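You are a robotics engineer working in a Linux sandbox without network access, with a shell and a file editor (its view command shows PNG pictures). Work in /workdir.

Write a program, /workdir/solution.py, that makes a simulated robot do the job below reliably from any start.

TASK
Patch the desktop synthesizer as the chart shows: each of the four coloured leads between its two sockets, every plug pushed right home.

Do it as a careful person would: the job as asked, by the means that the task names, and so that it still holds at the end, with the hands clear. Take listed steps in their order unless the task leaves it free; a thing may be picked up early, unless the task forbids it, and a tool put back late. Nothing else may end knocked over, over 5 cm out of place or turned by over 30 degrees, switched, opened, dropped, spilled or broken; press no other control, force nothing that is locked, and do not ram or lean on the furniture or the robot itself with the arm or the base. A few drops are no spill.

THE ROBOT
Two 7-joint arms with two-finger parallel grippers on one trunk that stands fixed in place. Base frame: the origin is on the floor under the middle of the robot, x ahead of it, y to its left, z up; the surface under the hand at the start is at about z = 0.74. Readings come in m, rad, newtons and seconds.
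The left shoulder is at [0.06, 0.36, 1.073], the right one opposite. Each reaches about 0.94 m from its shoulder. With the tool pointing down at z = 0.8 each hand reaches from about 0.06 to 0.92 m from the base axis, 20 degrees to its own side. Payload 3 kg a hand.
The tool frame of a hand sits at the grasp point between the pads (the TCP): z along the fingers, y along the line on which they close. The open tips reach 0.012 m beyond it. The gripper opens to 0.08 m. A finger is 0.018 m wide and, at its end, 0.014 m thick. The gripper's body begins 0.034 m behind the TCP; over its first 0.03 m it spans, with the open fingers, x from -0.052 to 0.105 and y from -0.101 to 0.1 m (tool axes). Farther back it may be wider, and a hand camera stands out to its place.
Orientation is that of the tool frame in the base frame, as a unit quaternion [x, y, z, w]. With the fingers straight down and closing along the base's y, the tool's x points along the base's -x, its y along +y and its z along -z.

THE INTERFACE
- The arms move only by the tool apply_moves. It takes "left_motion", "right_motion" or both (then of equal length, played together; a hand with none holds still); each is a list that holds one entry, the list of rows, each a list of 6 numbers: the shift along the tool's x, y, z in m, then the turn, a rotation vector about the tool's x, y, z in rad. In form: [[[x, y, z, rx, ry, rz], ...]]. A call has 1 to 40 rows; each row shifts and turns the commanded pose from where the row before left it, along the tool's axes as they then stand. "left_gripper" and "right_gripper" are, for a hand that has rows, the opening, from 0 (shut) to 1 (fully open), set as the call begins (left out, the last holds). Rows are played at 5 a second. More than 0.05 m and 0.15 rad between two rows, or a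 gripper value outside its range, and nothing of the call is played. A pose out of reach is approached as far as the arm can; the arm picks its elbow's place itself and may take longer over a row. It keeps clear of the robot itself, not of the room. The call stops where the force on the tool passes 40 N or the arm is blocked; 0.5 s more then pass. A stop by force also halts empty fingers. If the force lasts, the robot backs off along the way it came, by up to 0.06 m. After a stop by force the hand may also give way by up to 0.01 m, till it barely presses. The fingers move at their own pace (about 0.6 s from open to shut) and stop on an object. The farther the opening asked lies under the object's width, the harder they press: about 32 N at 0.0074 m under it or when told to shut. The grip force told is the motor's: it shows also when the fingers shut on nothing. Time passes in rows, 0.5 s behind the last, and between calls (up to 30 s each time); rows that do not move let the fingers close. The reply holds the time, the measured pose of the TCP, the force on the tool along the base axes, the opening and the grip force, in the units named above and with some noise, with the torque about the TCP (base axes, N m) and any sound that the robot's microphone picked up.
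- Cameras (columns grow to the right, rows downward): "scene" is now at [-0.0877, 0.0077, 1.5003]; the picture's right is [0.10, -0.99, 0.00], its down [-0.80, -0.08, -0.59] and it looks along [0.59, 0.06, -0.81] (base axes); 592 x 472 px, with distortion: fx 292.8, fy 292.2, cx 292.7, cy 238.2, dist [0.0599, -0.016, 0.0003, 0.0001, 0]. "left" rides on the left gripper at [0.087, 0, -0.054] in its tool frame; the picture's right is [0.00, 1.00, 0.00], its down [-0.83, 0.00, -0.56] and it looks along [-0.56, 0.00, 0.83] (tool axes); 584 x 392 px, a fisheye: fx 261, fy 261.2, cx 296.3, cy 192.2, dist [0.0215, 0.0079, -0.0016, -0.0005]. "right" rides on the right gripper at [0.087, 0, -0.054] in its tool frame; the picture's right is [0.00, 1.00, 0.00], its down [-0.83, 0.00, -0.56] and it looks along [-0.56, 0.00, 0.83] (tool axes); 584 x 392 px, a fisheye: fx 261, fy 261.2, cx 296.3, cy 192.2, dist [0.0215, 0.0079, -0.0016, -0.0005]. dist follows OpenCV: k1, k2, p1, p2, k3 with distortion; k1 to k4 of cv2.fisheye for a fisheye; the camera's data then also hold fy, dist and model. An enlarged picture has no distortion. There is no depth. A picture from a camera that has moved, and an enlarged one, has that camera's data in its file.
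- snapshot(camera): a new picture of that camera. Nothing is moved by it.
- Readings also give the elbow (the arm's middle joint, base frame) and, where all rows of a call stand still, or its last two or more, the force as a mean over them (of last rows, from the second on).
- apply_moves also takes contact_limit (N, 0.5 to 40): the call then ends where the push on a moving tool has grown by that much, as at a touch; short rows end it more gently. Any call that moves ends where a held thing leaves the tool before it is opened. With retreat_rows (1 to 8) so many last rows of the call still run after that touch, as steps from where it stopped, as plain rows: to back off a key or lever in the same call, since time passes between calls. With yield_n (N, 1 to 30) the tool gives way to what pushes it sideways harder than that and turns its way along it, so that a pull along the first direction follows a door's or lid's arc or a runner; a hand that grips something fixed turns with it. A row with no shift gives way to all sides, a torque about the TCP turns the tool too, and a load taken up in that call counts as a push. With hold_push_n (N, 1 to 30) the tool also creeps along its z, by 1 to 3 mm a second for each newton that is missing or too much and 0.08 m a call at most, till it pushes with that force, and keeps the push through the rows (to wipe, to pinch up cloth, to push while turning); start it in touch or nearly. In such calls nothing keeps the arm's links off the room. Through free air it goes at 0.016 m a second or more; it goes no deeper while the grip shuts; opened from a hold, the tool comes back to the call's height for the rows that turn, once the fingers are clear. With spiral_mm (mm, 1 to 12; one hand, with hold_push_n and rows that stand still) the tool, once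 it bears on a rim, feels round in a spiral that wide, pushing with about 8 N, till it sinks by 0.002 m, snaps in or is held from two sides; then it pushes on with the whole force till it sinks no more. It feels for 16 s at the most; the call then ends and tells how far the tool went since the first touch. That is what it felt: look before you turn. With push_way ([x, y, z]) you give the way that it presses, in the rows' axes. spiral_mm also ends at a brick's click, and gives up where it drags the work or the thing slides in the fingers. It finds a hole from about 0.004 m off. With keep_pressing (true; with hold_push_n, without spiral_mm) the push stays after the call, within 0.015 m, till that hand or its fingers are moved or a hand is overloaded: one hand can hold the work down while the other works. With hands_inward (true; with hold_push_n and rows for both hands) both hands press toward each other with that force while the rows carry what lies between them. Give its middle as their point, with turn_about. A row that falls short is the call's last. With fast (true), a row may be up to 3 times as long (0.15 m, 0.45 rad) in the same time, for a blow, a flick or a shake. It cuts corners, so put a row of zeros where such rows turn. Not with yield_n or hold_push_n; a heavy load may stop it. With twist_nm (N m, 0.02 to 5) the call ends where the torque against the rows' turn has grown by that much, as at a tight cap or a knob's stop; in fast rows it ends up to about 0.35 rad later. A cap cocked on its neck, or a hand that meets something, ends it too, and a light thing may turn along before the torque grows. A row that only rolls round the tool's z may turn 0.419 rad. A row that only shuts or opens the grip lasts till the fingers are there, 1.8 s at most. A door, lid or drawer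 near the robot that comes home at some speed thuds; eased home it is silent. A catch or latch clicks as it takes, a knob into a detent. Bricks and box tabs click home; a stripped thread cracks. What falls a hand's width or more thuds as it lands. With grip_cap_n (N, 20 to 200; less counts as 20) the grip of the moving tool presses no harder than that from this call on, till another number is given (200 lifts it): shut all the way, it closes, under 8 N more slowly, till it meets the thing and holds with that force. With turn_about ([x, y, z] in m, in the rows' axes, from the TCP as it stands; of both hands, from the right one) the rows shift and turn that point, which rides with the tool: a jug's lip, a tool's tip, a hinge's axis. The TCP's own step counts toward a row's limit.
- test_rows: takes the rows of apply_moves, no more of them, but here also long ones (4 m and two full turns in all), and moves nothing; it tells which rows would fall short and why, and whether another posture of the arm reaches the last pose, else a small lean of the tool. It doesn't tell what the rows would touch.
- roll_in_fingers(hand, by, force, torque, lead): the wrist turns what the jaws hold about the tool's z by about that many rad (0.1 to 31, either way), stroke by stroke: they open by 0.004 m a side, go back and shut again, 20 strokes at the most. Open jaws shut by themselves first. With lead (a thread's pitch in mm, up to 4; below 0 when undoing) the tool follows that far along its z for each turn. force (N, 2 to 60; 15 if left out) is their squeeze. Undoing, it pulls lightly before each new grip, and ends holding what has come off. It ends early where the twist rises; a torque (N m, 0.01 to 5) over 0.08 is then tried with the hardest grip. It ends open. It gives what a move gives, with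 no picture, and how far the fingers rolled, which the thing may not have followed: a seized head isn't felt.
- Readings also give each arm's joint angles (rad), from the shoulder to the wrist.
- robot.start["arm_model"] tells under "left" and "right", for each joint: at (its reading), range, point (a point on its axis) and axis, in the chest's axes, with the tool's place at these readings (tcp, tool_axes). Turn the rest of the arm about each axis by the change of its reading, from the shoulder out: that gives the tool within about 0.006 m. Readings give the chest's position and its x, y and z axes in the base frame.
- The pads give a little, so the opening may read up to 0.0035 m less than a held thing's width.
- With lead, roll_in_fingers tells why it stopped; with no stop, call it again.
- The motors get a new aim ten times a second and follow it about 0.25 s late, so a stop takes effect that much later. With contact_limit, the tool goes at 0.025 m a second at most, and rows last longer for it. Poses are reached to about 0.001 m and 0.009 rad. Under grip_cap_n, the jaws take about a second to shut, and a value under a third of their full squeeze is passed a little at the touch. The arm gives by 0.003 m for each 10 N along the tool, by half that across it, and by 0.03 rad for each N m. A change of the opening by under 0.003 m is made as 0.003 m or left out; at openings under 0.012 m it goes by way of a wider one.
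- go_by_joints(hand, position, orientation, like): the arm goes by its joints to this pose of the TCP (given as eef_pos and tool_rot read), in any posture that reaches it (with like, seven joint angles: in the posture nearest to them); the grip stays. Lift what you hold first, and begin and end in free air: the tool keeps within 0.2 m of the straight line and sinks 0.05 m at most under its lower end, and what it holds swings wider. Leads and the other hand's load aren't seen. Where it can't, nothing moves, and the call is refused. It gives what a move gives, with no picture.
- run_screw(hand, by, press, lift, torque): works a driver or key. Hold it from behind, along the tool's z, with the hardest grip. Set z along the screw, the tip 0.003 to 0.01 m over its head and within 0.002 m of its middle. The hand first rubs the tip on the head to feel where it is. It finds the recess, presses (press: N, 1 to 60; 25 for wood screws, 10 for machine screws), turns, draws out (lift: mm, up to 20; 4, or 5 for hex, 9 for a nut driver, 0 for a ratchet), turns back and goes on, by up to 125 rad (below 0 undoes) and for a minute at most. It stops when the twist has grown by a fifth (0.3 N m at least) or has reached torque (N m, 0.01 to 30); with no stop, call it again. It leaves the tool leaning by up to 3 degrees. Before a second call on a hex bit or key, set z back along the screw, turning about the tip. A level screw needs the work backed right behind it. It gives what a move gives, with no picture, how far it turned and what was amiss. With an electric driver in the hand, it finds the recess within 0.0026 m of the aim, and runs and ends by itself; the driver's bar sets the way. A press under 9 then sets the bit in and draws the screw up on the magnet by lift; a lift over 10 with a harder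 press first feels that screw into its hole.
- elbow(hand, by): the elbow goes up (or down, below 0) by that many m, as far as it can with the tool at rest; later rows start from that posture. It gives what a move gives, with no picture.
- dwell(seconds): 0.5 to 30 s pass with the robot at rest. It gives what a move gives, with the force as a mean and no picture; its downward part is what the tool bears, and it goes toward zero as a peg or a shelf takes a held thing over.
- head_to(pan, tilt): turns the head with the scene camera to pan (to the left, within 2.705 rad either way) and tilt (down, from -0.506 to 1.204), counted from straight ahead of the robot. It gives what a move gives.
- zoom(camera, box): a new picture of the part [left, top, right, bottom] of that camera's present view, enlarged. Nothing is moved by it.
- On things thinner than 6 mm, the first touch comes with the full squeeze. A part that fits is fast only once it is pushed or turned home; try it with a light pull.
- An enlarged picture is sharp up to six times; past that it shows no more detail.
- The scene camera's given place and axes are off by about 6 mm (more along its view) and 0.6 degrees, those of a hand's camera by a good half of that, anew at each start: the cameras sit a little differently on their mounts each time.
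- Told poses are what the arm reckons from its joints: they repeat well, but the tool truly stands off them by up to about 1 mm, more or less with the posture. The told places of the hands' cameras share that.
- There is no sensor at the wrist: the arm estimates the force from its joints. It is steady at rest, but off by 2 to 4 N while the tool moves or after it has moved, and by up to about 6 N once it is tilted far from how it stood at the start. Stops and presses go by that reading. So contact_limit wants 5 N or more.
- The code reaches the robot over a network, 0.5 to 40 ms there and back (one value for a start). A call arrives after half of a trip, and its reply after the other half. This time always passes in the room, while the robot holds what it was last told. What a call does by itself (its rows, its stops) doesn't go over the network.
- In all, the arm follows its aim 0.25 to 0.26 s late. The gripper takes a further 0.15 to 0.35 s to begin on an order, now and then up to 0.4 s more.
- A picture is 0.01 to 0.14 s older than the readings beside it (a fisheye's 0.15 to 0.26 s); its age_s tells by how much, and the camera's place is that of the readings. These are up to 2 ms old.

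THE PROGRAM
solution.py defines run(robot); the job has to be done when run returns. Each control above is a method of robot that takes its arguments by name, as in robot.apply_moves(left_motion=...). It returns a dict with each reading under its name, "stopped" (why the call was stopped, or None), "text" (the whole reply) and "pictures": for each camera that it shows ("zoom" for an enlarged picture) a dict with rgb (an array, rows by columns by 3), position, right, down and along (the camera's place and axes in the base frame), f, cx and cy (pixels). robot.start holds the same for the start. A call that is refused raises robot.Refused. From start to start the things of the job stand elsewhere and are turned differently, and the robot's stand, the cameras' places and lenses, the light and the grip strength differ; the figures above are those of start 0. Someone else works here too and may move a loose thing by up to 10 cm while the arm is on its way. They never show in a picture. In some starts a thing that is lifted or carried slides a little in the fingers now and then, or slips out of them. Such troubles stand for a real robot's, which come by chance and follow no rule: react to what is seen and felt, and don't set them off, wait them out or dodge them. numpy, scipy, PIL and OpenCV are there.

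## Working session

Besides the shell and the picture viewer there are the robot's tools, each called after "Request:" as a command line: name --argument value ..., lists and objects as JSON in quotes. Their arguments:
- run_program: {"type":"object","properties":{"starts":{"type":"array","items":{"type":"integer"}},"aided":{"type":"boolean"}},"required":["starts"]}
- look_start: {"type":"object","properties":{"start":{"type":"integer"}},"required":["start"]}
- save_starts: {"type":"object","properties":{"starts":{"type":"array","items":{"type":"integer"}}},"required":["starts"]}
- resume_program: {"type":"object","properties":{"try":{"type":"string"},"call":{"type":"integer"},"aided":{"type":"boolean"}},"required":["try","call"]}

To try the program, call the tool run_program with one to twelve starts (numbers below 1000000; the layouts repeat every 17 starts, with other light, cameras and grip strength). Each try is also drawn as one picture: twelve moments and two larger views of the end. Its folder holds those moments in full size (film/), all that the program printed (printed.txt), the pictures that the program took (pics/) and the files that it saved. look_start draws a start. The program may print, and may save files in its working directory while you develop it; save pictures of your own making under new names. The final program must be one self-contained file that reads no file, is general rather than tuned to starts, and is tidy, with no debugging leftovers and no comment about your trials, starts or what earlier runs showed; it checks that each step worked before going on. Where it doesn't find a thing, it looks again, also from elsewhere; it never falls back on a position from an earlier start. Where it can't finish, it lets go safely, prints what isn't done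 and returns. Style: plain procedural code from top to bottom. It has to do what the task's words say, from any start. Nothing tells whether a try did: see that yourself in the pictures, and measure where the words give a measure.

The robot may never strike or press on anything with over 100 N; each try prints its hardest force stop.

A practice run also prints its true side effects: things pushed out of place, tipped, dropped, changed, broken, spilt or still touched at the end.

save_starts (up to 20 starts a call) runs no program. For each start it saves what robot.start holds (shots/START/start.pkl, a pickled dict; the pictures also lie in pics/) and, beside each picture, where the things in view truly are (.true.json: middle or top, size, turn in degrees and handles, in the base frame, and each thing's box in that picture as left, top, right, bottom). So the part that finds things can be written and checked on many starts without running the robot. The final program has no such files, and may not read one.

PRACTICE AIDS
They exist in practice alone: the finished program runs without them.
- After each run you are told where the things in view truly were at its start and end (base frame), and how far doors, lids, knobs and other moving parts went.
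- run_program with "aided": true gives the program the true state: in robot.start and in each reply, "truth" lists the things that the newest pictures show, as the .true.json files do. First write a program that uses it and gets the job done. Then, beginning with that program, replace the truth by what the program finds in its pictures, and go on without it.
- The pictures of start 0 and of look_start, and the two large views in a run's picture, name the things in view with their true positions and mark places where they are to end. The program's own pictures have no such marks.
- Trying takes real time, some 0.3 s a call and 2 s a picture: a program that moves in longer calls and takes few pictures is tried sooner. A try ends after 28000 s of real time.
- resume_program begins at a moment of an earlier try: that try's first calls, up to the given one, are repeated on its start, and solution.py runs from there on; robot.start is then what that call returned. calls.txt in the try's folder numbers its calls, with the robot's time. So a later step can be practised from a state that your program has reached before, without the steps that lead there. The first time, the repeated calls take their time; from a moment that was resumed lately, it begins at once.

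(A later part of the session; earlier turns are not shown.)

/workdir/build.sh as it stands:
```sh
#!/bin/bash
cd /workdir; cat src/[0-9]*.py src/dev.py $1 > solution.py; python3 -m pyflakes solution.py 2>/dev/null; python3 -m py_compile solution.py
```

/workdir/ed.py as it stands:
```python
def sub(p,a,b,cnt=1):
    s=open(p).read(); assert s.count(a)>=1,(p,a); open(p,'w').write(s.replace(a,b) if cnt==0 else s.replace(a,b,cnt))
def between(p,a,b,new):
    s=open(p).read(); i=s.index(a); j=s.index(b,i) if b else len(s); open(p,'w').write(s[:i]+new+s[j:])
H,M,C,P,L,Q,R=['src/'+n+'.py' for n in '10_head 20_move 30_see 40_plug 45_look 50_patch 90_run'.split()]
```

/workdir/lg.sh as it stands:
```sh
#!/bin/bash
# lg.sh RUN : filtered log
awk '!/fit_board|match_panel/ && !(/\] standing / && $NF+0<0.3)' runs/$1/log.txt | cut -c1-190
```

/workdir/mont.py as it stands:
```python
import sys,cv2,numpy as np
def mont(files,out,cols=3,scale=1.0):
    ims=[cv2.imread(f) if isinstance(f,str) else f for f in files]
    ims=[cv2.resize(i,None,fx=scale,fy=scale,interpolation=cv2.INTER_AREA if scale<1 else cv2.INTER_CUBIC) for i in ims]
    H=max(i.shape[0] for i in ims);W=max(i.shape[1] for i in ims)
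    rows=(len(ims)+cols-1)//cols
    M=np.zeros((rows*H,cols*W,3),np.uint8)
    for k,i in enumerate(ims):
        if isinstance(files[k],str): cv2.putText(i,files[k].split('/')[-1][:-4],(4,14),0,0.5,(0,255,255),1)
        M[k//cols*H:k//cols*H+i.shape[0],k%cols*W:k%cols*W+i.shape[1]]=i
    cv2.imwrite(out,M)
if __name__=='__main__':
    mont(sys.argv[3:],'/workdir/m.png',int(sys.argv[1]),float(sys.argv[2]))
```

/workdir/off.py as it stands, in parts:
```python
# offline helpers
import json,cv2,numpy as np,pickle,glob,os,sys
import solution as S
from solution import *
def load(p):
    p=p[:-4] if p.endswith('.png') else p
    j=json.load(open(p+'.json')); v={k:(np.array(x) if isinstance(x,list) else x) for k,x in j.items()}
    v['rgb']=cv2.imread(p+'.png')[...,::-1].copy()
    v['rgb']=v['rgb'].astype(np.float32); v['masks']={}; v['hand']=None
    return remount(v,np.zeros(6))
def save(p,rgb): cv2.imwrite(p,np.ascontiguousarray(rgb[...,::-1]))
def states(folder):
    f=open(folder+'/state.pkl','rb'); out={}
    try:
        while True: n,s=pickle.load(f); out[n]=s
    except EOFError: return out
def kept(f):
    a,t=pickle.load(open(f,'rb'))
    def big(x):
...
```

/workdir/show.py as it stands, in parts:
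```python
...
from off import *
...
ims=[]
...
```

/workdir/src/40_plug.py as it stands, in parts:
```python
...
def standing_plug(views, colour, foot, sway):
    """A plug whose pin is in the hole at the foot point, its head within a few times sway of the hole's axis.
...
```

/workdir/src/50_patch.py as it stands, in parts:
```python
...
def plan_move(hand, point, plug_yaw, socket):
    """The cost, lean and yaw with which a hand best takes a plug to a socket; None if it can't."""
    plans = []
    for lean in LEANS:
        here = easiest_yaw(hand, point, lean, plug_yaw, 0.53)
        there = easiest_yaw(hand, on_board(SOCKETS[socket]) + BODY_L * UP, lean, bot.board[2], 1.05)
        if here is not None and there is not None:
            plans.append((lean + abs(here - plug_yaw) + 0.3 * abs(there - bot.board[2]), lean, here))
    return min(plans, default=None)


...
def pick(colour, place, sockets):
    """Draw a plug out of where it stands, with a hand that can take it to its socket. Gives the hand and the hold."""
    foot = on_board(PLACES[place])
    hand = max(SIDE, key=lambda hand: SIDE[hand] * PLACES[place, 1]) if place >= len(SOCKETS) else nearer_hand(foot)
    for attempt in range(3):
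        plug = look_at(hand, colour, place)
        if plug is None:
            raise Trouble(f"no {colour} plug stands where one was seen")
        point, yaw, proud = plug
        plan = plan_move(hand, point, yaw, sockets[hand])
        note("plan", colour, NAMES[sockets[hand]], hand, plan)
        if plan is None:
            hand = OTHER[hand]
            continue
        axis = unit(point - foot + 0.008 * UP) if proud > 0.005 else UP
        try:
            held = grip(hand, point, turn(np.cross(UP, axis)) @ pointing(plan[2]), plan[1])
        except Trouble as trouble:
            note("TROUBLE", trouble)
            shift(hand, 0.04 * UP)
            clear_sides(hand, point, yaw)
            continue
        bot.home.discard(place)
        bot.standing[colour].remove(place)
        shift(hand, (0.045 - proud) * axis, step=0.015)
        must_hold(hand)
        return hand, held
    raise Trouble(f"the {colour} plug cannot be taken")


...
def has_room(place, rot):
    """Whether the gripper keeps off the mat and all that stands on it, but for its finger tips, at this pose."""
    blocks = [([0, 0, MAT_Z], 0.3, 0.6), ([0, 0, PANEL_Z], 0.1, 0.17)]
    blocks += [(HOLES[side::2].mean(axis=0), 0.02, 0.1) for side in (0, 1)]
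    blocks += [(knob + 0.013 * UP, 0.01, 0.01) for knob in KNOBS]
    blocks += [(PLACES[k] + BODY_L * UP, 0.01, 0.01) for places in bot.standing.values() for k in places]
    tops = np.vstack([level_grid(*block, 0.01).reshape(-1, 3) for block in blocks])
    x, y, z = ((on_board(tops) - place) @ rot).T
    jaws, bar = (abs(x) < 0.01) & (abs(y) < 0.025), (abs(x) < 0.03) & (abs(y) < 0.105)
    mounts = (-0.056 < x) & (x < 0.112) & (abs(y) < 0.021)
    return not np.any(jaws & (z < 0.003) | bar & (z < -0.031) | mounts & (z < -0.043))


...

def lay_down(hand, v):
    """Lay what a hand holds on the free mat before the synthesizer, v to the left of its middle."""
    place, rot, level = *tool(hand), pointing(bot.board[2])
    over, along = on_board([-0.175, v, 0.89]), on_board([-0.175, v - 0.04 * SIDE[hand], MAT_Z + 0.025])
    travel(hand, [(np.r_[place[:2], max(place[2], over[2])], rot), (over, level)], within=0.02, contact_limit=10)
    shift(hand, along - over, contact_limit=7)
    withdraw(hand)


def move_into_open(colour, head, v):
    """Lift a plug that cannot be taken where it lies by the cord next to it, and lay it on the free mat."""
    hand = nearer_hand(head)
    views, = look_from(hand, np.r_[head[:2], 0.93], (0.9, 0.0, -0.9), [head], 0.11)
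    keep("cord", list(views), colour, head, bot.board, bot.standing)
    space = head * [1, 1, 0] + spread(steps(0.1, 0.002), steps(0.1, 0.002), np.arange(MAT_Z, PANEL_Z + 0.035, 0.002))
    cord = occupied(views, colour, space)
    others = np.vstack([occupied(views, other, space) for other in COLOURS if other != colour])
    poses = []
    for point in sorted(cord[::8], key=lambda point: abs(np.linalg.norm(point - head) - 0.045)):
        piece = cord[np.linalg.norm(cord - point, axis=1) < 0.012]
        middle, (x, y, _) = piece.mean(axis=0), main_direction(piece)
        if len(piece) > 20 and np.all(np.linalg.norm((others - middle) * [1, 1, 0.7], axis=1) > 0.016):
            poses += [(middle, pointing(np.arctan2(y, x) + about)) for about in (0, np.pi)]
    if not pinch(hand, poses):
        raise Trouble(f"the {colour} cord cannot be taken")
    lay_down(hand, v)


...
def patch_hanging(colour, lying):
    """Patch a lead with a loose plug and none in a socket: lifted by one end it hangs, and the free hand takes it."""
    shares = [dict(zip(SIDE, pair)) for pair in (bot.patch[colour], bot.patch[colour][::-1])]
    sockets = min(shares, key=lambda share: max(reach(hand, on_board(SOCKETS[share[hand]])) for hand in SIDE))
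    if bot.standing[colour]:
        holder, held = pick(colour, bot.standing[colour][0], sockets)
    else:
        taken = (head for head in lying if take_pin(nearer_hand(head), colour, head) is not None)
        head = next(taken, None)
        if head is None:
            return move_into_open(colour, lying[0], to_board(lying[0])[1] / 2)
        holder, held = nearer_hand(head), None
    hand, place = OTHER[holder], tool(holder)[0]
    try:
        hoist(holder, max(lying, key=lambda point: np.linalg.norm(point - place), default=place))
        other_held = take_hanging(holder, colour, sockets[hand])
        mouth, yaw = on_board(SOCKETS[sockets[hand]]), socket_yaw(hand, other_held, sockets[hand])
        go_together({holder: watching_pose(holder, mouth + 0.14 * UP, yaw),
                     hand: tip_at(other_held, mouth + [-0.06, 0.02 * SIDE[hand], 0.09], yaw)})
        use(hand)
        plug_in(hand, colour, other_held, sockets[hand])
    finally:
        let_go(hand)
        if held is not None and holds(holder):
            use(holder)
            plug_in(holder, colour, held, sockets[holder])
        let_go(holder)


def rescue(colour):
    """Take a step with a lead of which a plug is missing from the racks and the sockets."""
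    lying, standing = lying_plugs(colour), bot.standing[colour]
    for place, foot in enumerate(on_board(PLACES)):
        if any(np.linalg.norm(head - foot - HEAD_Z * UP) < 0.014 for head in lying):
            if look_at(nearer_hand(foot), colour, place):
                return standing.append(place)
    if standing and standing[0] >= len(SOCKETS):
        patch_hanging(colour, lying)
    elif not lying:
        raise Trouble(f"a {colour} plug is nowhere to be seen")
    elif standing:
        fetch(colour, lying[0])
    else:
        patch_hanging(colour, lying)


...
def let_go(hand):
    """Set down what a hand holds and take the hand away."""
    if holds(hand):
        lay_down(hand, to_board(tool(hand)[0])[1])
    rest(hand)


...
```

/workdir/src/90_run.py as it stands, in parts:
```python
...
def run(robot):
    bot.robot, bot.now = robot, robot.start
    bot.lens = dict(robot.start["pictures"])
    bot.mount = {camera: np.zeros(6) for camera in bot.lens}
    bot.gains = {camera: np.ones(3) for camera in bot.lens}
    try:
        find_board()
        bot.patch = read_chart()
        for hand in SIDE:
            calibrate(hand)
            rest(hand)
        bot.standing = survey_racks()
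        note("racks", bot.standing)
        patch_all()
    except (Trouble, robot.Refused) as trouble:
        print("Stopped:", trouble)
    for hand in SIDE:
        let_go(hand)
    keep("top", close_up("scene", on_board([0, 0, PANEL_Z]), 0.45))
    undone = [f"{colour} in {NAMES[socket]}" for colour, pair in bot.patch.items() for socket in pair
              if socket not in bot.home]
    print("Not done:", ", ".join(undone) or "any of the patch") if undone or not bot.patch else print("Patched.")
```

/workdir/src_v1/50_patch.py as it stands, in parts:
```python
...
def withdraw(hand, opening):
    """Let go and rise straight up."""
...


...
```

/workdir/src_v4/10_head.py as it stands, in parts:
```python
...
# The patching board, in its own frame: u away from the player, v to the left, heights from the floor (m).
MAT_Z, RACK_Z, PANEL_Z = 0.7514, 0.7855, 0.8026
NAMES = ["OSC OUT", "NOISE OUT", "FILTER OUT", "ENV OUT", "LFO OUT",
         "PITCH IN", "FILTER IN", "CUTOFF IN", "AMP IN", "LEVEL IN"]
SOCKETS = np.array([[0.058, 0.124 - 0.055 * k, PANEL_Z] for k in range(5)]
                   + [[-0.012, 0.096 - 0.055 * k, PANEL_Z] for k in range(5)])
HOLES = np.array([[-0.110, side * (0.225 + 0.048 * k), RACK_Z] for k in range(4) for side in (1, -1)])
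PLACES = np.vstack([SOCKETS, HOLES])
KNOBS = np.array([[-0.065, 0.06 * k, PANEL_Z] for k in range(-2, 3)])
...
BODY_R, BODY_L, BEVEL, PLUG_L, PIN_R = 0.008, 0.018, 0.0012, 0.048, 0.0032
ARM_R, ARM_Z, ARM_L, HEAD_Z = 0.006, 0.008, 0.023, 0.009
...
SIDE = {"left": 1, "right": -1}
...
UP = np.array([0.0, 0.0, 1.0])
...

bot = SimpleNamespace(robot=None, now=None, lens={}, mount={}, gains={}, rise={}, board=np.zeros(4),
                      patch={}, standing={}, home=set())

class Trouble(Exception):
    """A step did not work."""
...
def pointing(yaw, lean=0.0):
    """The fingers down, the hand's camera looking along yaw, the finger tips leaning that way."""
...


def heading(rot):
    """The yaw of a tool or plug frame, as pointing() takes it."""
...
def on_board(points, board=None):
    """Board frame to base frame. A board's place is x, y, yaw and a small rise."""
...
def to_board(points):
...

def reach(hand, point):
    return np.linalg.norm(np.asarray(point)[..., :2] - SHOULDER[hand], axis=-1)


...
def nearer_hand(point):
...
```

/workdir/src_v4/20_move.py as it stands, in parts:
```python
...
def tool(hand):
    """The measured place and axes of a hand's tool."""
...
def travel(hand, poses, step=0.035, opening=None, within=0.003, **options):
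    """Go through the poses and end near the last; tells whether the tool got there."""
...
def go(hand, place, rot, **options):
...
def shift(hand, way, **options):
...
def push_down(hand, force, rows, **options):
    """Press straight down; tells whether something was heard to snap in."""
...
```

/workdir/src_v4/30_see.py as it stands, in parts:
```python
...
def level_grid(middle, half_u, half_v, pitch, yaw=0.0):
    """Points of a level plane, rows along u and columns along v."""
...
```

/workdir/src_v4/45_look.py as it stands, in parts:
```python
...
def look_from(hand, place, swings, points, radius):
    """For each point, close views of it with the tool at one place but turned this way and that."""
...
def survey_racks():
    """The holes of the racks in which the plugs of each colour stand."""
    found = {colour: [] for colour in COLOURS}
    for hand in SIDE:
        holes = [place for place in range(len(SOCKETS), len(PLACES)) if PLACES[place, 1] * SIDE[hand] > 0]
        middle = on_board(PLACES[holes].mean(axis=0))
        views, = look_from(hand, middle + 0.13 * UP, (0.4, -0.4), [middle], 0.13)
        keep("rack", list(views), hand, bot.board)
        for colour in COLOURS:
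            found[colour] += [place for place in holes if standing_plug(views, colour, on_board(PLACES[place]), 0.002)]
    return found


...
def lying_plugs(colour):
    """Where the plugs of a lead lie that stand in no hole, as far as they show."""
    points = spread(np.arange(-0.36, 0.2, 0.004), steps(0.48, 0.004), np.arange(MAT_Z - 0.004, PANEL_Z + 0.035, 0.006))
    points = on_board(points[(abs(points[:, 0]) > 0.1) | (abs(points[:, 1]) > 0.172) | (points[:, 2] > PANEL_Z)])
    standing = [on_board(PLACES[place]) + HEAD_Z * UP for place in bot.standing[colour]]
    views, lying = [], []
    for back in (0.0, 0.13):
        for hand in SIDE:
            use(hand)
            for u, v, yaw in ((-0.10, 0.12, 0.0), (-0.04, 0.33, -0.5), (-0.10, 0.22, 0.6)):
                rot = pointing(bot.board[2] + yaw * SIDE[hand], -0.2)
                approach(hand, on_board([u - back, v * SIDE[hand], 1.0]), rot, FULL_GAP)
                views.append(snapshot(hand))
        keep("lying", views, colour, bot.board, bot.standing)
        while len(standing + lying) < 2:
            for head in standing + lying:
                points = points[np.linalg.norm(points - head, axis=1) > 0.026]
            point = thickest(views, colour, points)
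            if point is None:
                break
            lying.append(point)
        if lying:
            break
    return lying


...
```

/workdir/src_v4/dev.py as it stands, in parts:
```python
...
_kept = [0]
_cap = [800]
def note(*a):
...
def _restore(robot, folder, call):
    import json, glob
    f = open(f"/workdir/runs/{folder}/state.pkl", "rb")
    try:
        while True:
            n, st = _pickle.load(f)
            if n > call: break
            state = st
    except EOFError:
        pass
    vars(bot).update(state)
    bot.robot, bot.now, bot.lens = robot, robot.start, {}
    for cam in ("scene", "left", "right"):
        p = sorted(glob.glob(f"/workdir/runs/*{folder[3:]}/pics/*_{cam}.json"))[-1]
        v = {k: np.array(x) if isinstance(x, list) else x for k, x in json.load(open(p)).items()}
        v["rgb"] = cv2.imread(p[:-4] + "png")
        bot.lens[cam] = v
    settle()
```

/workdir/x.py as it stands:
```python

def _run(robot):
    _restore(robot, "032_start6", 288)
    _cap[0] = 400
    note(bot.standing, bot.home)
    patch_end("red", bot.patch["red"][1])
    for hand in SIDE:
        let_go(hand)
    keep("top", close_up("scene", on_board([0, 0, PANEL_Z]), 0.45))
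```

```bash
cd /workdir; python3 -c "
import json,glob
for t in json.load(open(glob.glob('shots/3/**/*scene*.true.json',recursive=True)[0]))['things']: print(t if 'plug' not in str(t) else str(t)[:80])
" | cut -c1-330; grep -n "" runs/032_start6/calls.txt | sed -n '517,523p' | cut -c1-100
```

```text
{'name': 'red angled lead', 'centre': [0.743, 0.313, 0.766], 'corners': [[0.65, 0.29, 0.795], [0.82, 0.287, 0.753], [0.813, 0.34, 0.753], [0.65, 0.338, 0.795]], 'top_z': 0.796, 'box': [240, 214, 261, 231]}
{'name': 'red angled plug', 'centre': [0.632, 0.338, 0.779], 'size': [0.016, 0.0
{'name': 'red angled plug', 'centre': [0.632, 0.29, 0.779], 'size': [0.016, 0.03
{'name': 'blue angled lead', 'centre': [0.744, 0.41, 0.766], 'corners': [[0.65, 0.386, 0.795], [0.817, 0.387, 0.753], [0.816, 0.439, 0.753], [0.65, 0.434, 0.795]], 'top_z': 0.796, 'box': [220, 212, 243, 229]}
{'name': 'blue angled plug', 'centre': [0.633, 0.434, 0.779], 'size': [0.016, 0.
{'name': 'blue angled plug', 'centre': [0.632, 0.386, 0.779], 'size': [0.016, 0.
{'name': 'yellow angled lead', 'centre': [0.741, -0.185, 0.766], 'corners': [[0.817, -0.211, 0.753], [0.814, -0.162, 0.753], [0.648, -0.16, 0.795], [0.648, -0.208, 0.795]], 'top_z': 0.796, 'box': [344, 221, 361, 241]}
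{'name': 'yellow angled plug', 'centre': [0.63, -0.16, 0.779], 'size': [0.016, 0
{'name': 'yellow angled plug', 'centre': [0.63, -0.208, 0.779], 'size': [0.016, 
{'name': 'green angled lead', 'centre': [0.741, -0.281, 0.766], 'corners': [[0.811, -0.309, 0.753], [0.818, -0.262, 0.753], [0.647, -0.256, 0.795], [0.647, -0.304, 0.795]], 'top_z': 0.796, 'box': [363, 222, 384, 242]}
{'name': 'green angled plug', 'centre': [0.63, -0.256, 0.779], 'size': [0.016, 0
{'name': 'green angled plug', 'centre': [0.63, -0.304, 0.779], 'size': [0.016, 0
{'name': 'desktop synthesizer', 'centre': [0.73, 0.065, 0.782], 'size': [0.344, 0.204, 0.063], 'yaw': -90.0, 'tilt': 0, 'foot_top_z': [0.751, 0.814], 'box': [261, 207, 338, 248]}
{'name': 'patching board', 'centre': [0.72, 0.065, 0.762], 'size': [0.82, 0.34, 0.045], 'yaw': -90.0, 'tilt': 0, 'foot_top_z': [0.74, 0.785], 'box': [206, 205, 395, 270]}
517:517 817.4 s apply_moves
518:518 820.5 s apply_moves
519:519 821.7 s dwell
520:520 821.7 s zoom
521:521 825.8 s apply_moves
522:522 826.9 s dwell
523:523 826.9 s snapshot
```

Request:
resume_program --try "032_start6" --call 520 --aided true

```text
start 6: the program ran to its end; ended at 1345 s after 287 calls; force stops 0; side effects: none; picture: runs/033_start6/film.png
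truly, at the start (base frame, m): red angled lead middle [0.737, 0.183, 0.766]; red angled plug middle [0.625, 0.207, 0.779], turned -90.0 degrees; red angled plug middle [0.626, 0.159, 0.779], turned -90.0 degrees; blue angled lead middle [0.736, 0.279, 0.766]; blue angled plug middle [0.625, 0.303, 0.779], turned -90.0 degrees; blue angled plug middle [0.625, 0.255, 0.779], turned -90.0 degrees; yellow angled lead middle [0.738, -0.315, 0.766]; yellow angled plug middle [0.627, -0.291, 0.779], turned -90.0 degrees; yellow angled plug middle [0.627, -0.339, 0.779], turned -90.0 degrees; green angled lead middle [0.738, -0.411, 0.766]; green angled plug middle [0.627, -0.387, 0.779], turned -90.0 degrees; green angled plug middle [0.627, -0.435, 0.779], turned -90.0 degrees; desktop synthesizer middle [0.725, -0.066, 0.782], turned -90.0 degrees; patching board middle [0.715, -0.066, 0.762], turned -90.0 degrees
truly, at the end (base frame, m): red angled lead middle [0.701, 0.043, 0.812]; red angled plug middle [0.794, 0.059, 0.797], turned -83.0 degrees; red angled plug middle [0.542, 0.031, 0.757], turned -16.0 degrees; blue angled lead middle [0.752, -0.028, 0.818]; blue angled plug middle [0.794, -0.051, 0.797], turned -83.0 degrees; blue angled plug middle [0.724, -0.135, 0.797], turned -87.0 degrees; yellow angled lead middle [0.796, -0.163, 0.813]; yellow angled plug middle [0.724, -0.08, 0.797], turned -91.0 degrees; yellow angled plug middle [0.794, -0.108, 0.797], turned -96.0 degrees; green angled lead middle [0.76, -0.099, 0.821]; green angled plug middle [0.724, 0.03, 0.797], turned -92.0 degrees; green angled plug middle [0.794, -0.162, 0.797], turned -89.0 degrees; order slip middle [0.82, 0.73, 0.88], its own corners [[0.715, 0.804, 0.88], [0.715, 0.656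, 0.88], [0.925, 0.656, 0.88], [0.925, 0.804, 0.88]], 99% lying open
```

```bash
cd /workdir; ./lg.sh 033_start6 | head -80; python3 show.py 033_start6 cord,loose,top 5 0.5
```

```text
[1] {'red': [0], 'blue': [2, 8], 'yellow': [3, 7], 'green': [4, 5]} {0, 2, 3, 4, 5, 7, 8}
[20] thickest red [-0.112  0.184  0.777] [0.607 0.907 0.91  0.975 0.983 0.996]
[30] thickest red [-0.108  0.184  0.776] [0.947 0.961 0.963]
[30] loose [-0.11   0.186  0.776] [ 0.75  -0.292 -0.594] [ 0.467 -0.401  0.788] 1.143
[43] pinch [-0.084  0.164  0.815] -0.615 [ 0.  0. -1.] [ 1.034  1.846 -3.081]
[45] pinched 0.003
[67] thickest red [-0.188  0.08   0.753] [0.    0.879 0.95  0.969 0.979 0.982]
[77] thickest red [-0.19   0.08   0.751] [0.966 0.967 0.978]
[77] loose [-0.191  0.081  0.748] [ 0.259  0.964 -0.052] [ 0.697 -0.15   0.701] 1.29
[88] pinch [-0.154  0.076  0.789] 0.172 [ 0.  0. -1.] [-0.914 -0.633 -0.29 ]
[90] pinched 0.003
[112] thickest red [-0.188  0.08   0.753] [0.    0.887 0.945 0.967 0.974 0.975]
[122] thickest red [-0.19   0.082  0.751] [0.966 0.967 0.971]
[122] loose [-0.191  0.082  0.749] [0.242 0.966 0.091] [ 0.237  0.032 -0.971] 1.268
[125] pinch [-0.185  0.111  0.759] -2.28 [ 0.174  0.04  -0.984] [-0.155  0.289 -4.644]
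[127] pinched 0.0
[138] pinch [-0.155  0.075  0.792] 0.187 [ 0.  0. -1.] [0.106 0.648 0.017]
[140] pinched 0.003
[162] thickest red [-0.192  0.084  0.753] [0.    0.794 0.915 0.959 0.976 0.979]
[172] thickest red [-0.192  0.084  0.749] [0.96  0.967 0.975]
[172] loose [-0.194  0.084  0.748] [ 0.343  0.939 -0.01 ] [ 0.575 -0.202  0.792] 1.318
[183] pinch [-0.161  0.075  0.794] 0.108 [ 0.  0. -1.] [-0.559  0.69  -0.342]
[185] pinched 0.003
[207] thickest red [-0.192  0.088  0.753] [0.    0.839 0.93  0.964 0.983 0.985]
[217] thickest red [-0.194  0.088  0.751] [0.966 0.967 0.974]
[217] loose [-0.194  0.089  0.747] [0.365 0.931 0.017] [ 0.533 -0.224  0.816] 1.329
[228] pinch [-0.164  0.079  0.794] 0.056 [ 0.  0. -1.] [ 0.798 -0.527  0.08 ]
[230] pinched 0.003
[252] thickest red [-0.192  0.088  0.753] [0.    0.845 0.935 0.967 0.972 0.976]
[262] thickest red [-0.194  0.09   0.751] [0.966 0.968 0.973]
[262] loose [-0.194  0.091  0.748] [0.362 0.931 0.044] [ 0.526 -0.243  0.815] 1.336
[265] pinch [-0.184  0.118  0.756] -2.392 [ 0.141  0.131 -0.981] [-0.283  0.279 -8.47 ]
[267] pinched 0.0
[278] pinch [-0.165  0.08   0.795] 0.071 [ 0.  0. -1.] [-0.061 -0.515  0.226]
[280] pinched 0.003
[287] real time 647.21
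```

View /workdir/m.png

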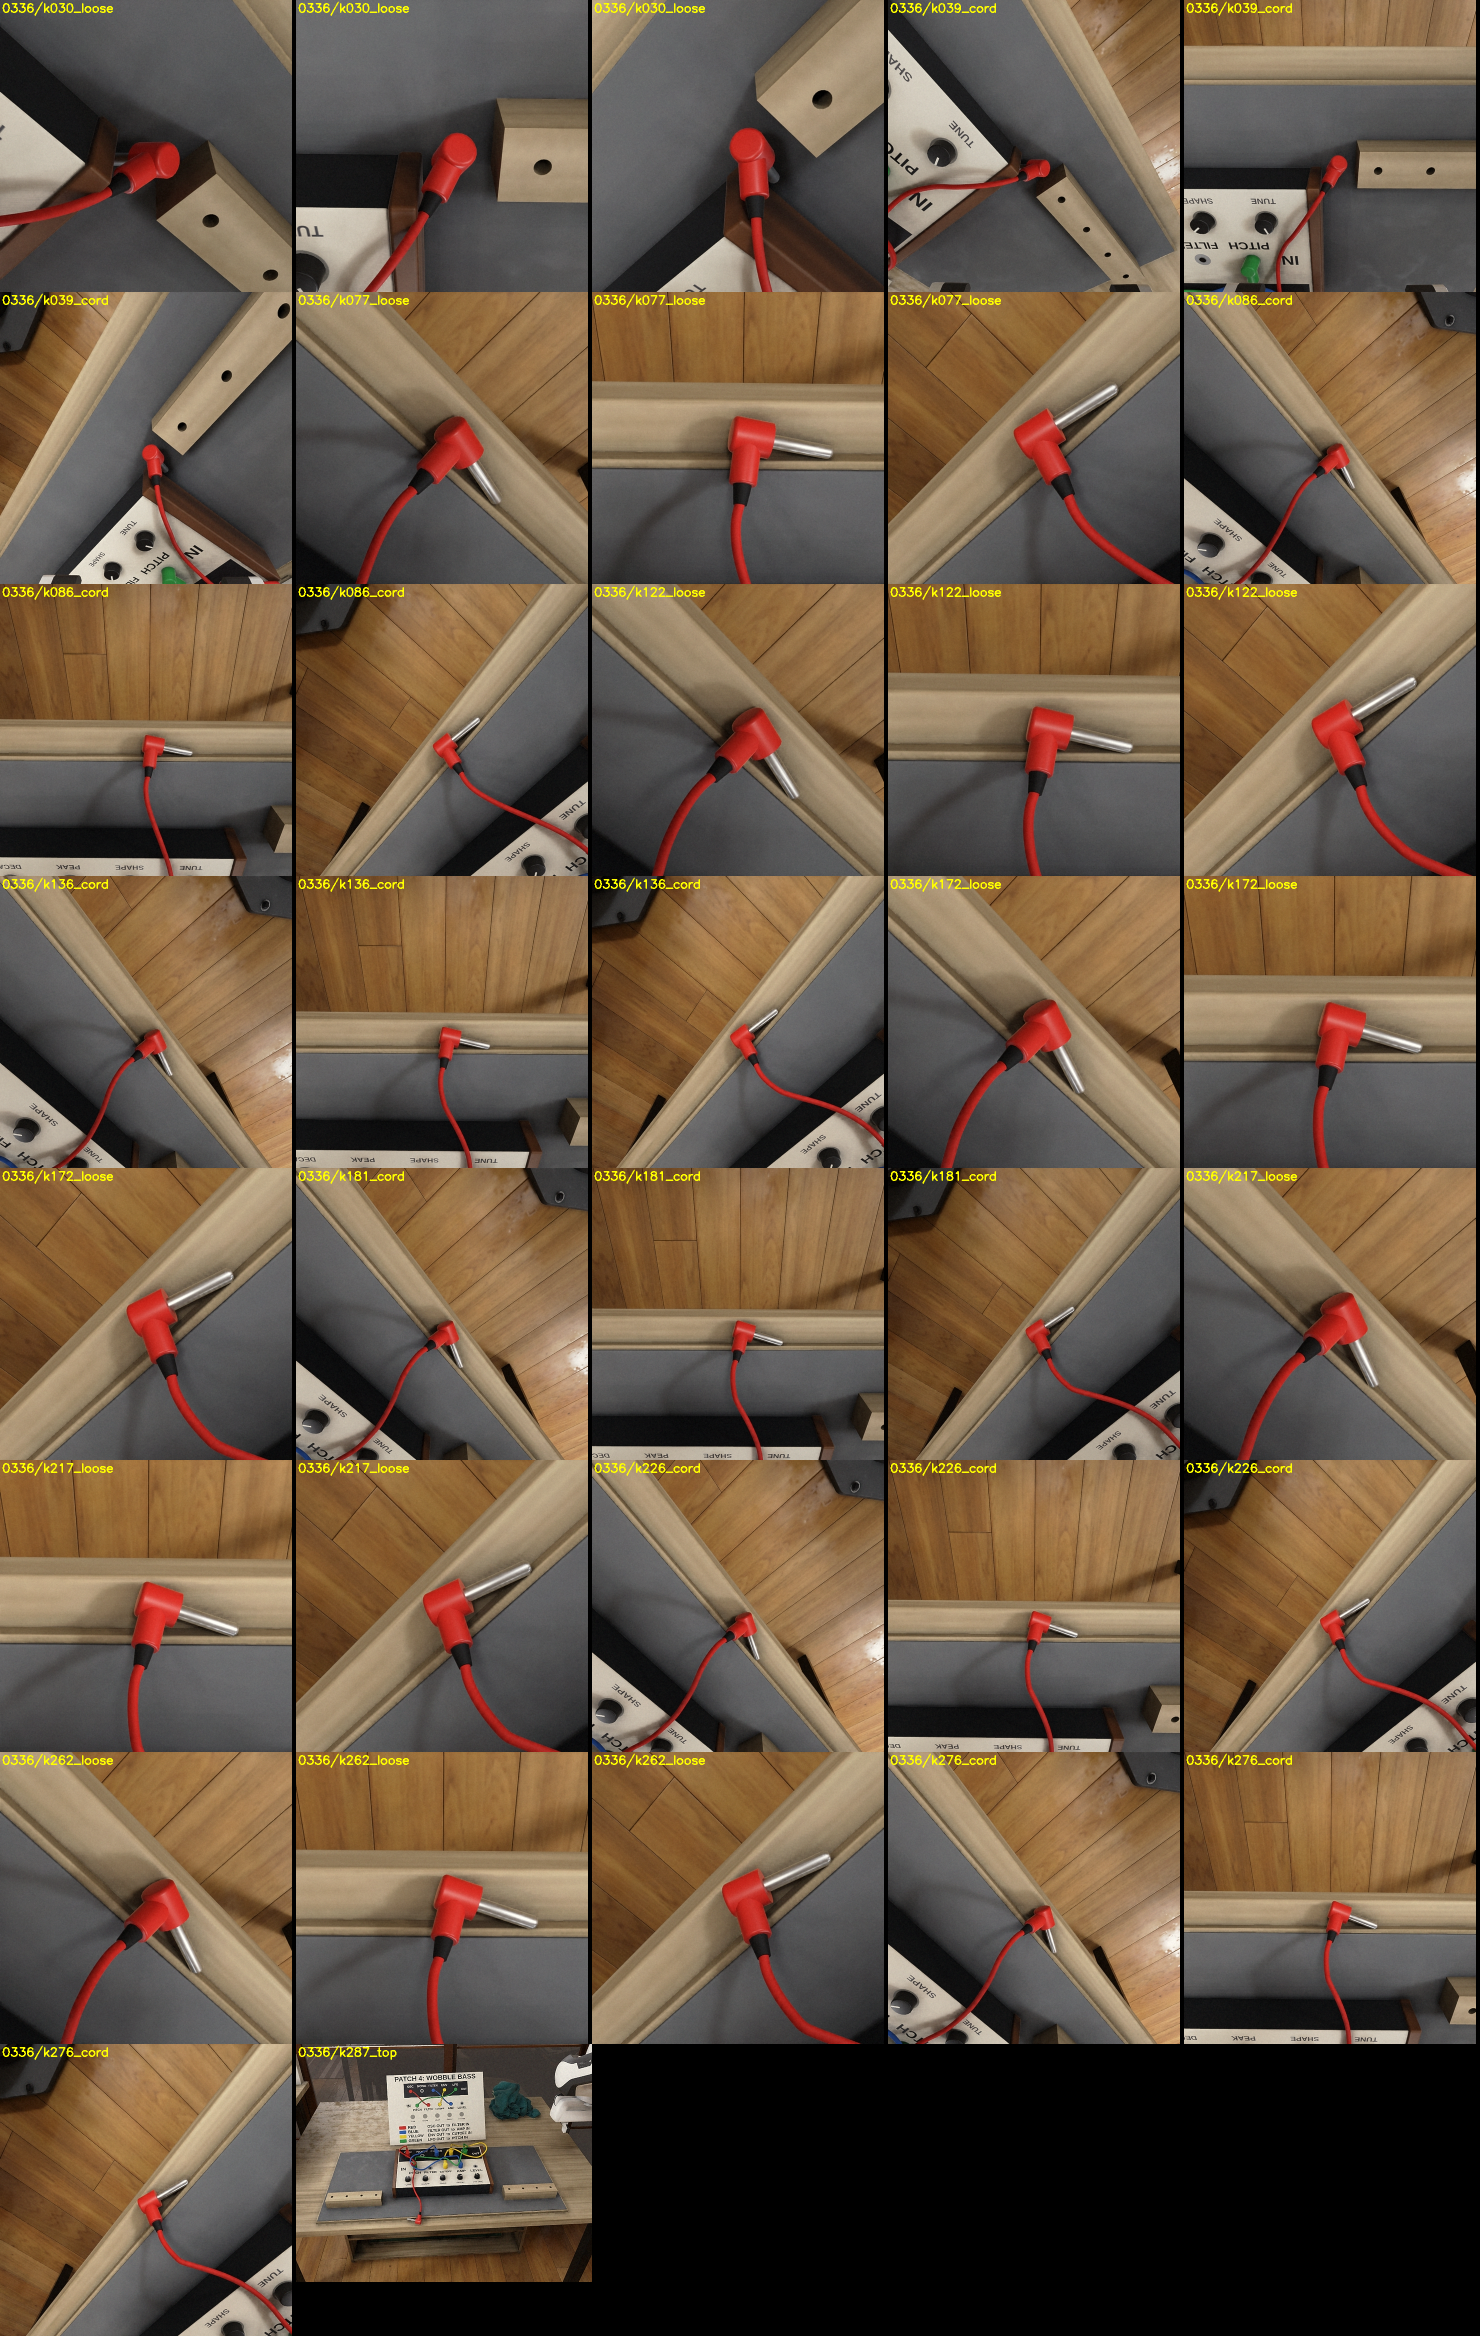

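```bash
cd /workdir; cat > e.py <<'EOF'
from ed import *
sub(H,"MAT_Z, RACK_Z, PANEL_Z = 0.7514, 0.7855, 0.8026","DESK_Z, MAT_Z, RACK_Z, PANEL_Z = 0.740, 0.7514, 0.7855, 0.8026")
sub(Q,"blocks = [([0, 0, MAT_Z], 0.3, 0.6), ([0, 0, PANEL_Z], 0.1, 0.17)]","blocks = [([0, 0, DESK_Z], 0.3, 0.6), ([-0.01, 0, MAT_Z], 0.17, 0.41), ([0, 0, PANEL_Z], 0.1, 0.17)]")
between(Q,'def lay_down(','    views, = look_from(hand, np.r_[head','''def lay_down(hand):
    """Lay what a hand holds on the free mat on its side of the synthesizer."""
    (place, rot), over = tool(hand), on_board([0.03, 0.265 * SIDE[hand], 0.9])
    way = [(np.r_[place[:2], max(place[2], over[2])], rot), (over, pointing(heading(rot)))]
    travel(hand, way, within=0.02, contact_limit=10)
    go(hand, np.r_[tool(hand)[0][:2] - [0.04, 0], MAT_Z + 0.025], way[1][1], within=0.02, contact_limit=7)
    withdraw(hand)


def move_into_open(hand, colour, head):
    """Lift a plug that cannot be taken where it lies by the cord next to it, and lay it on the free mat."""
''')
sub(Q,"    lay_down(hand, v)\n","    lay_down(hand)\n")
sub(Q,"lay_down(hand, to_board(tool(hand)[0])[1])","lay_down(hand)")
sub(Q,"move_into_open(colour, head, v)","move_into_open(nearer_hand((head + 2 * on_board(SOCKETS[partner])) / 3), colour, head)")
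sub(Q,"move_into_open(colour, lying[0], to_board(lying[0])[1] / 2)","move_into_open(nearer_hand(lying[0]), colour, lying[0])")
sub(L,"np.arange(MAT_Z - 0.004, PANEL_Z + 0.035, 0.006)","np.arange(DESK_Z + 0.007, PANEL_Z + 0.035, 0.006)")
EOF
python3 e.py; ./build.sh x.py; grep -n "def move_into_open" -A20 src/50_patch.py
```

```text
338:def move_into_open(hand, colour, head):
339-    """Lift a plug that cannot be taken where it lies by the cord next to it, and lay it on the free mat."""
340-    views, = look_from(hand, np.r_[head[:2], 0.93], (0.9, 0.0, -0.9), [head], 0.11)
341-    keep("cord", list(views), colour, head, bot.board, bot.standing)
342-    space = head * [1, 1, 0] + spread(steps(0.1, 0.002), steps(0.1, 0.002), np.arange(MAT_Z, PANEL_Z + 0.035, 0.002))
343-    cord = occupied(views, colour, space)
344-    others = np.vstack([occupied(views, other, space) for other in COLOURS if other != colour])
345-    poses = []
346-    for point in sorted(cord[::8], key=lambda point: abs(np.linalg.norm(point - head) - 0.045)):
347-        piece = cord[np.linalg.norm(cord - point, axis=1) < 0.012]
348-        middle, (x, y, _) = piece.mean(axis=0), main_direction(piece)
349-        if len(piece) > 20 and np.all(np.linalg.norm((others - middle) * [1, 1, 0.7], axis=1) > 0.016):
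350-            poses += [(middle, pointing(np.arctan2(y, x) + about)) for about in (0, np.pi)]
351-    if not pinch(hand, poses):
352-        raise Trouble(f"the {colour} cord cannot be taken")
353-    lay_down(hand)
354-
355-
356-def offer(holder, axes, spot):
357-    """Hold out the head of a plug that is held by its pin, with these axes in the tool. Gives the way to face it."""
358-    lean = 0.785 + np.arcsin(axes[2, 2]) / 2
```

Request:
resume_program --try "032_start6" --call 520 --aided true

```text
start 6: the program ran to its end; ended at 1126 s after 166 calls; force stops 0; side effects: none; picture: runs/034_start6/film.png
truly, at the start (base frame, m): red angled lead middle [0.737, 0.183, 0.766]; red angled plug middle [0.625, 0.207, 0.779], turned -90.0 degrees; red angled plug middle [0.626, 0.159, 0.779], turned -90.0 degrees; blue angled lead middle [0.736, 0.279, 0.766]; blue angled plug middle [0.625, 0.303, 0.779], turned -90.0 degrees; blue angled plug middle [0.625, 0.255, 0.779], turned -90.0 degrees; yellow angled lead middle [0.738, -0.315, 0.766]; yellow angled plug middle [0.627, -0.291, 0.779], turned -90.0 degrees; yellow angled plug middle [0.627, -0.339, 0.779], turned -90.0 degrees; green angled lead middle [0.738, -0.411, 0.766]; green angled plug middle [0.627, -0.387, 0.779], turned -90.0 degrees; green angled plug middle [0.627, -0.435, 0.779], turned -90.0 degrees; desktop synthesizer middle [0.725, -0.066, 0.782], turned -90.0 degrees; patching board middle [0.715, -0.066, 0.762], turned -90.0 degrees
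truly, at the end (base frame, m): red angled lead middle [0.785, 0.073, 0.823]; red angled plug middle [0.794, 0.059, 0.797], turned -83.0 degrees; red angled plug middle [0.724, -0.025, 0.797], turned -89.0 degrees; blue angled lead middle [0.767, -0.028, 0.818]; blue angled plug middle [0.794, -0.051, 0.797], turned -86.0 degrees; blue angled plug middle [0.724, -0.135, 0.797], turned -87.0 degrees; yellow angled lead middle [0.796, -0.163, 0.813]; yellow angled plug middle [0.724, -0.08, 0.797], turned -91.0 degrees; yellow angled plug middle [0.794, -0.108, 0.797], turned -96.0 degrees; green angled lead middle [0.761, -0.099, 0.821]; green angled plug middle [0.724, 0.03, 0.797], turned -92.0 degrees; green angled plug middle [0.795, -0.162, 0.797], turned -89.0 degrees; order slip middle [0.82, 0.73, 0.88], its own corners [[0.715, 0.804, 0.88], [0.715, 0.656, 0.88], [0.925, 0.656, 0.88], [0.925, 0.804, 0.88]], 99% lying open
```

```bash
cd /workdir; ./lg.sh 034_start6 | head -60; python3 show.py 034_start6 loose,top 5 0.4
```

```text
[1] {'red': [0], 'blue': [2, 8], 'yellow': [3, 7], 'green': [4, 5]} {0, 2, 3, 4, 5, 7, 8}
[20] thickest red [-0.108  0.184  0.777] [0.838 0.906 0.912 0.982 0.99  1.   ]
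[30] thickest red [-0.108  0.184  0.775] [0.95  0.965 0.967]
[30] loose [-0.11   0.185  0.776] [ 0.782 -0.274 -0.559] [ 0.441 -0.389  0.808] 1.093
[41] pinch [-0.086  0.165  0.816] -0.616 [ 0.  0. -1.] [-0.787 -0.14  -1.582]
[43] pinched 0.003
[65] thickest red [-0.016  0.268  0.759] [0.014 0.626 0.827 0.926 0.966 0.976]
[75] thickest red [-0.016  0.27   0.755] [0.919 0.94  0.95 ]
[75] loose [-0.017  0.271  0.761] [ 0.003 -0.008  1.   ] [ 0.243 -0.97  -0.009] 1.494
[86] pinch [-0.006  0.224  0.771] -1.375 [ 0.  0. -1.] [-0.932  0.142 -0.609]
[88] pinched 0.003
[110] thickest red [-0.028  0.312  0.759] [0.    0.82  0.824 0.953 0.978 0.999]
[120] thickest red [-0.028  0.314  0.759] [0.968 0.978 0.981]
[120] loose [-0.029  0.317  0.761] [ 0.885  0.437 -0.161] [ 0.422 -0.899 -0.117] 1.451
[123] pinch [-0.001  0.331  0.763] -2.683 [-0.232 -0.114 -0.966] [ 0.169  0.438 -2.779]
[125] pinched 0.005
[135] thickest red [-0.128  0.122  0.928] [0.936 0.945 0.95 ]
[135] offered plug [-0.131  0.123  0.928] [ 0.093  0.794 -0.601] [ 0.98  -0.181 -0.087] 0.901
[154] fit [-0.74   0.294 -0.491] 2.004 1.162
[157] pushed True [  1.464  -0.646 -30.866] [-0.9, -3.0, 29.5]
[161] standing red [ 0.    0.   -0.75] 0.053 0.677
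[166] real time 440.562
```

View /workdir/m.png

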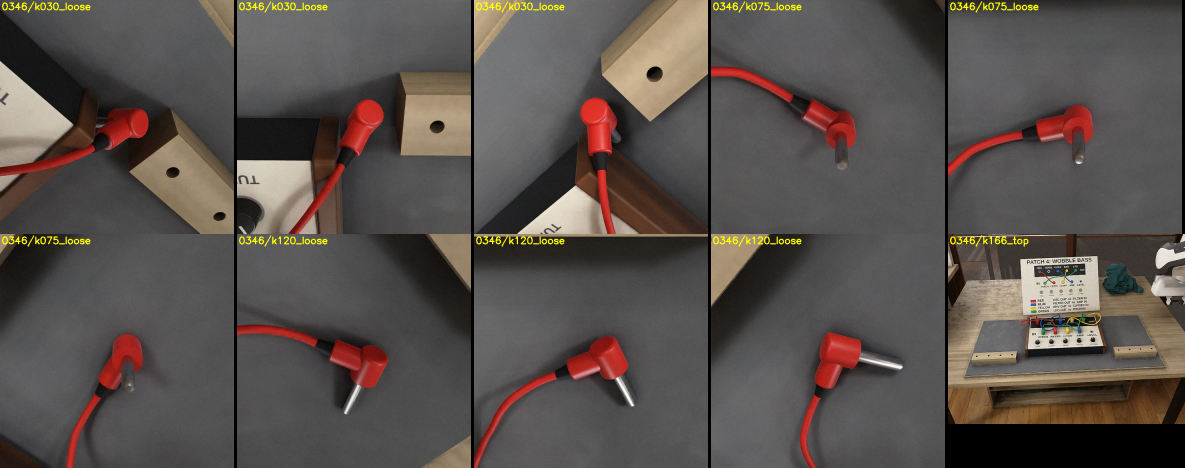

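```bash
cd /workdir; grep -n "PLACES" src/*.py | grep -v "^src/10_head.py:1[0-9]:"; cat > e.py <<'EOF'
from ed import *
sub(H,"board=np.zeros(4),\n                      patch","board=np.zeros(4),\n                      mat=np.zeros(3), patch")
sub(H,'''def reach(hand, point):''','''def on_mat(points):
    """Like on_board, for the mat and its racks: they stay where they are if the synthesizer slides."""
    return on_board(points, np.r_[bot.mat, bot.board[3]])


def foot_of(place):
    """The mouth of a socket or of a rack's hole."""
    return (on_board if place < len(SOCKETS) else on_mat)(PLACES[place])


def reach(hand, point):''')
sub(L,"foot = on_board(PLACES[place])","foot = foot_of(place)")
sub(L,"middle = on_board(PLACES[holes].mean(axis=0))","middle = on_mat(PLACES[holes].mean(axis=0))")
sub(L,"standing_plug(views, colour, on_board(PLACES[place]), 0.002)","standing_plug(views, colour, foot_of(place), 0.002)")
sub(L,"[on_board(PLACES[place]) + HEAD_Z","[foot_of(place) + HEAD_Z")
sub(Q,"foot = on_board(PLACES[place])","foot = foot_of(place)")
sub(Q,"for place, foot in enumerate(on_board(PLACES)):","for place, foot in enumerate(map(foot_of, range(len(PLACES)))):")
between(Q,"    blocks = [([0, 0, DESK_Z]","    jaws, bar","""    blocks = [(on_mat([0, 0, DESK_Z]), 0.3, 0.6), (on_mat([-0.01, 0, MAT_Z]), 0.17, 0.41)]
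    blocks += [(on_mat(HOLES[side::2].mean(axis=0)), 0.02, 0.1) for side in (0, 1)]
    blocks += [(on_board([0, 0, PANEL_Z]), 0.1, 0.17)] + [(on_board(knob + 0.013 * UP), 0.01, 0.01) for knob in KNOBS]
    blocks += [(foot_of(k) + BODY_L * UP, 0.01, 0.01) for places in bot.standing.values() for k in places]
    tops = np.vstack([level_grid(*block, 0.01, bot.board[2]).reshape(-1, 3) for block in blocks])
    x, y, z = ((tops - place) @ rot).T
""")
sub(Q,"""        bot.home.discard(place)
        bot.standing""","""        if place < len(SOCKETS) and not shift(hand, 0.005 * axis, step=0.001, contact_limit=8):
            push_down(hand, 30, rows=14, yield_n=3)
            withdraw(hand)
            raise Trouble(f"the {colour} plug sits fast in {NAMES[place]}")
        bot.home.discard(place)
        bot.standing""")
sub(R,"        bot.standing = survey_racks()\n","        bot.mat = bot.board[:3].copy()\n        bot.standing = survey_racks()\n")
sub('src/dev.py',"    vars(bot).update(state)\n","    vars(bot).update(state)\n    if 'mat' not in state: bot.mat = bot.board[:3].copy()\n")
sub('src/dev.py',"_cap = [800]","_cap = [1100]")
for p in (Q,L):
    sub(p,"on_board(SOCKETS[socket])","foot_of(socket)",0)
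sub(Q,"on_board(SOCKETS[share[hand]])","foot_of(share[hand])")
sub(Q,"on_board(SOCKETS[sockets[hand]])","foot_of(sockets[hand])")
sub(Q,"on_board(SOCKETS[partner])","foot_of(partner)")
EOF
python3 e.py; ./build.sh
```

```text
src/45_look.py:15:    foot = on_board(PLACES[place])
src/45_look.py:29:        holes = [place for place in range(len(SOCKETS), len(PLACES)) if PLACES[place, 1] * SIDE[hand] > 0]
src/45_look.py:30:        middle = on_board(PLACES[holes].mean(axis=0))
src/45_look.py:34:            found[colour] += [place for place in holes if standing_plug(views, colour, on_board(PLACES[place]), 0.002)]
src/45_look.py:68:    standing = [on_board(PLACES[place]) + HEAD_Z * UP for place in bot.standing[colour]]
src/50_patch.py:58:    foot = on_board(PLACES[place])
src/50_patch.py:59:    hand = max(SIDE, key=lambda hand: SIDE[hand] * PLACES[place, 1]) if place >= len(SOCKETS) else nearer_hand(foot)
src/50_patch.py:280:    blocks += [(PLACES[k] + BODY_L * UP, 0.01, 0.01) for places in bot.standing.values() for k in places]
src/50_patch.py:485:    for place, foot in enumerate(on_board(PLACES)):
```

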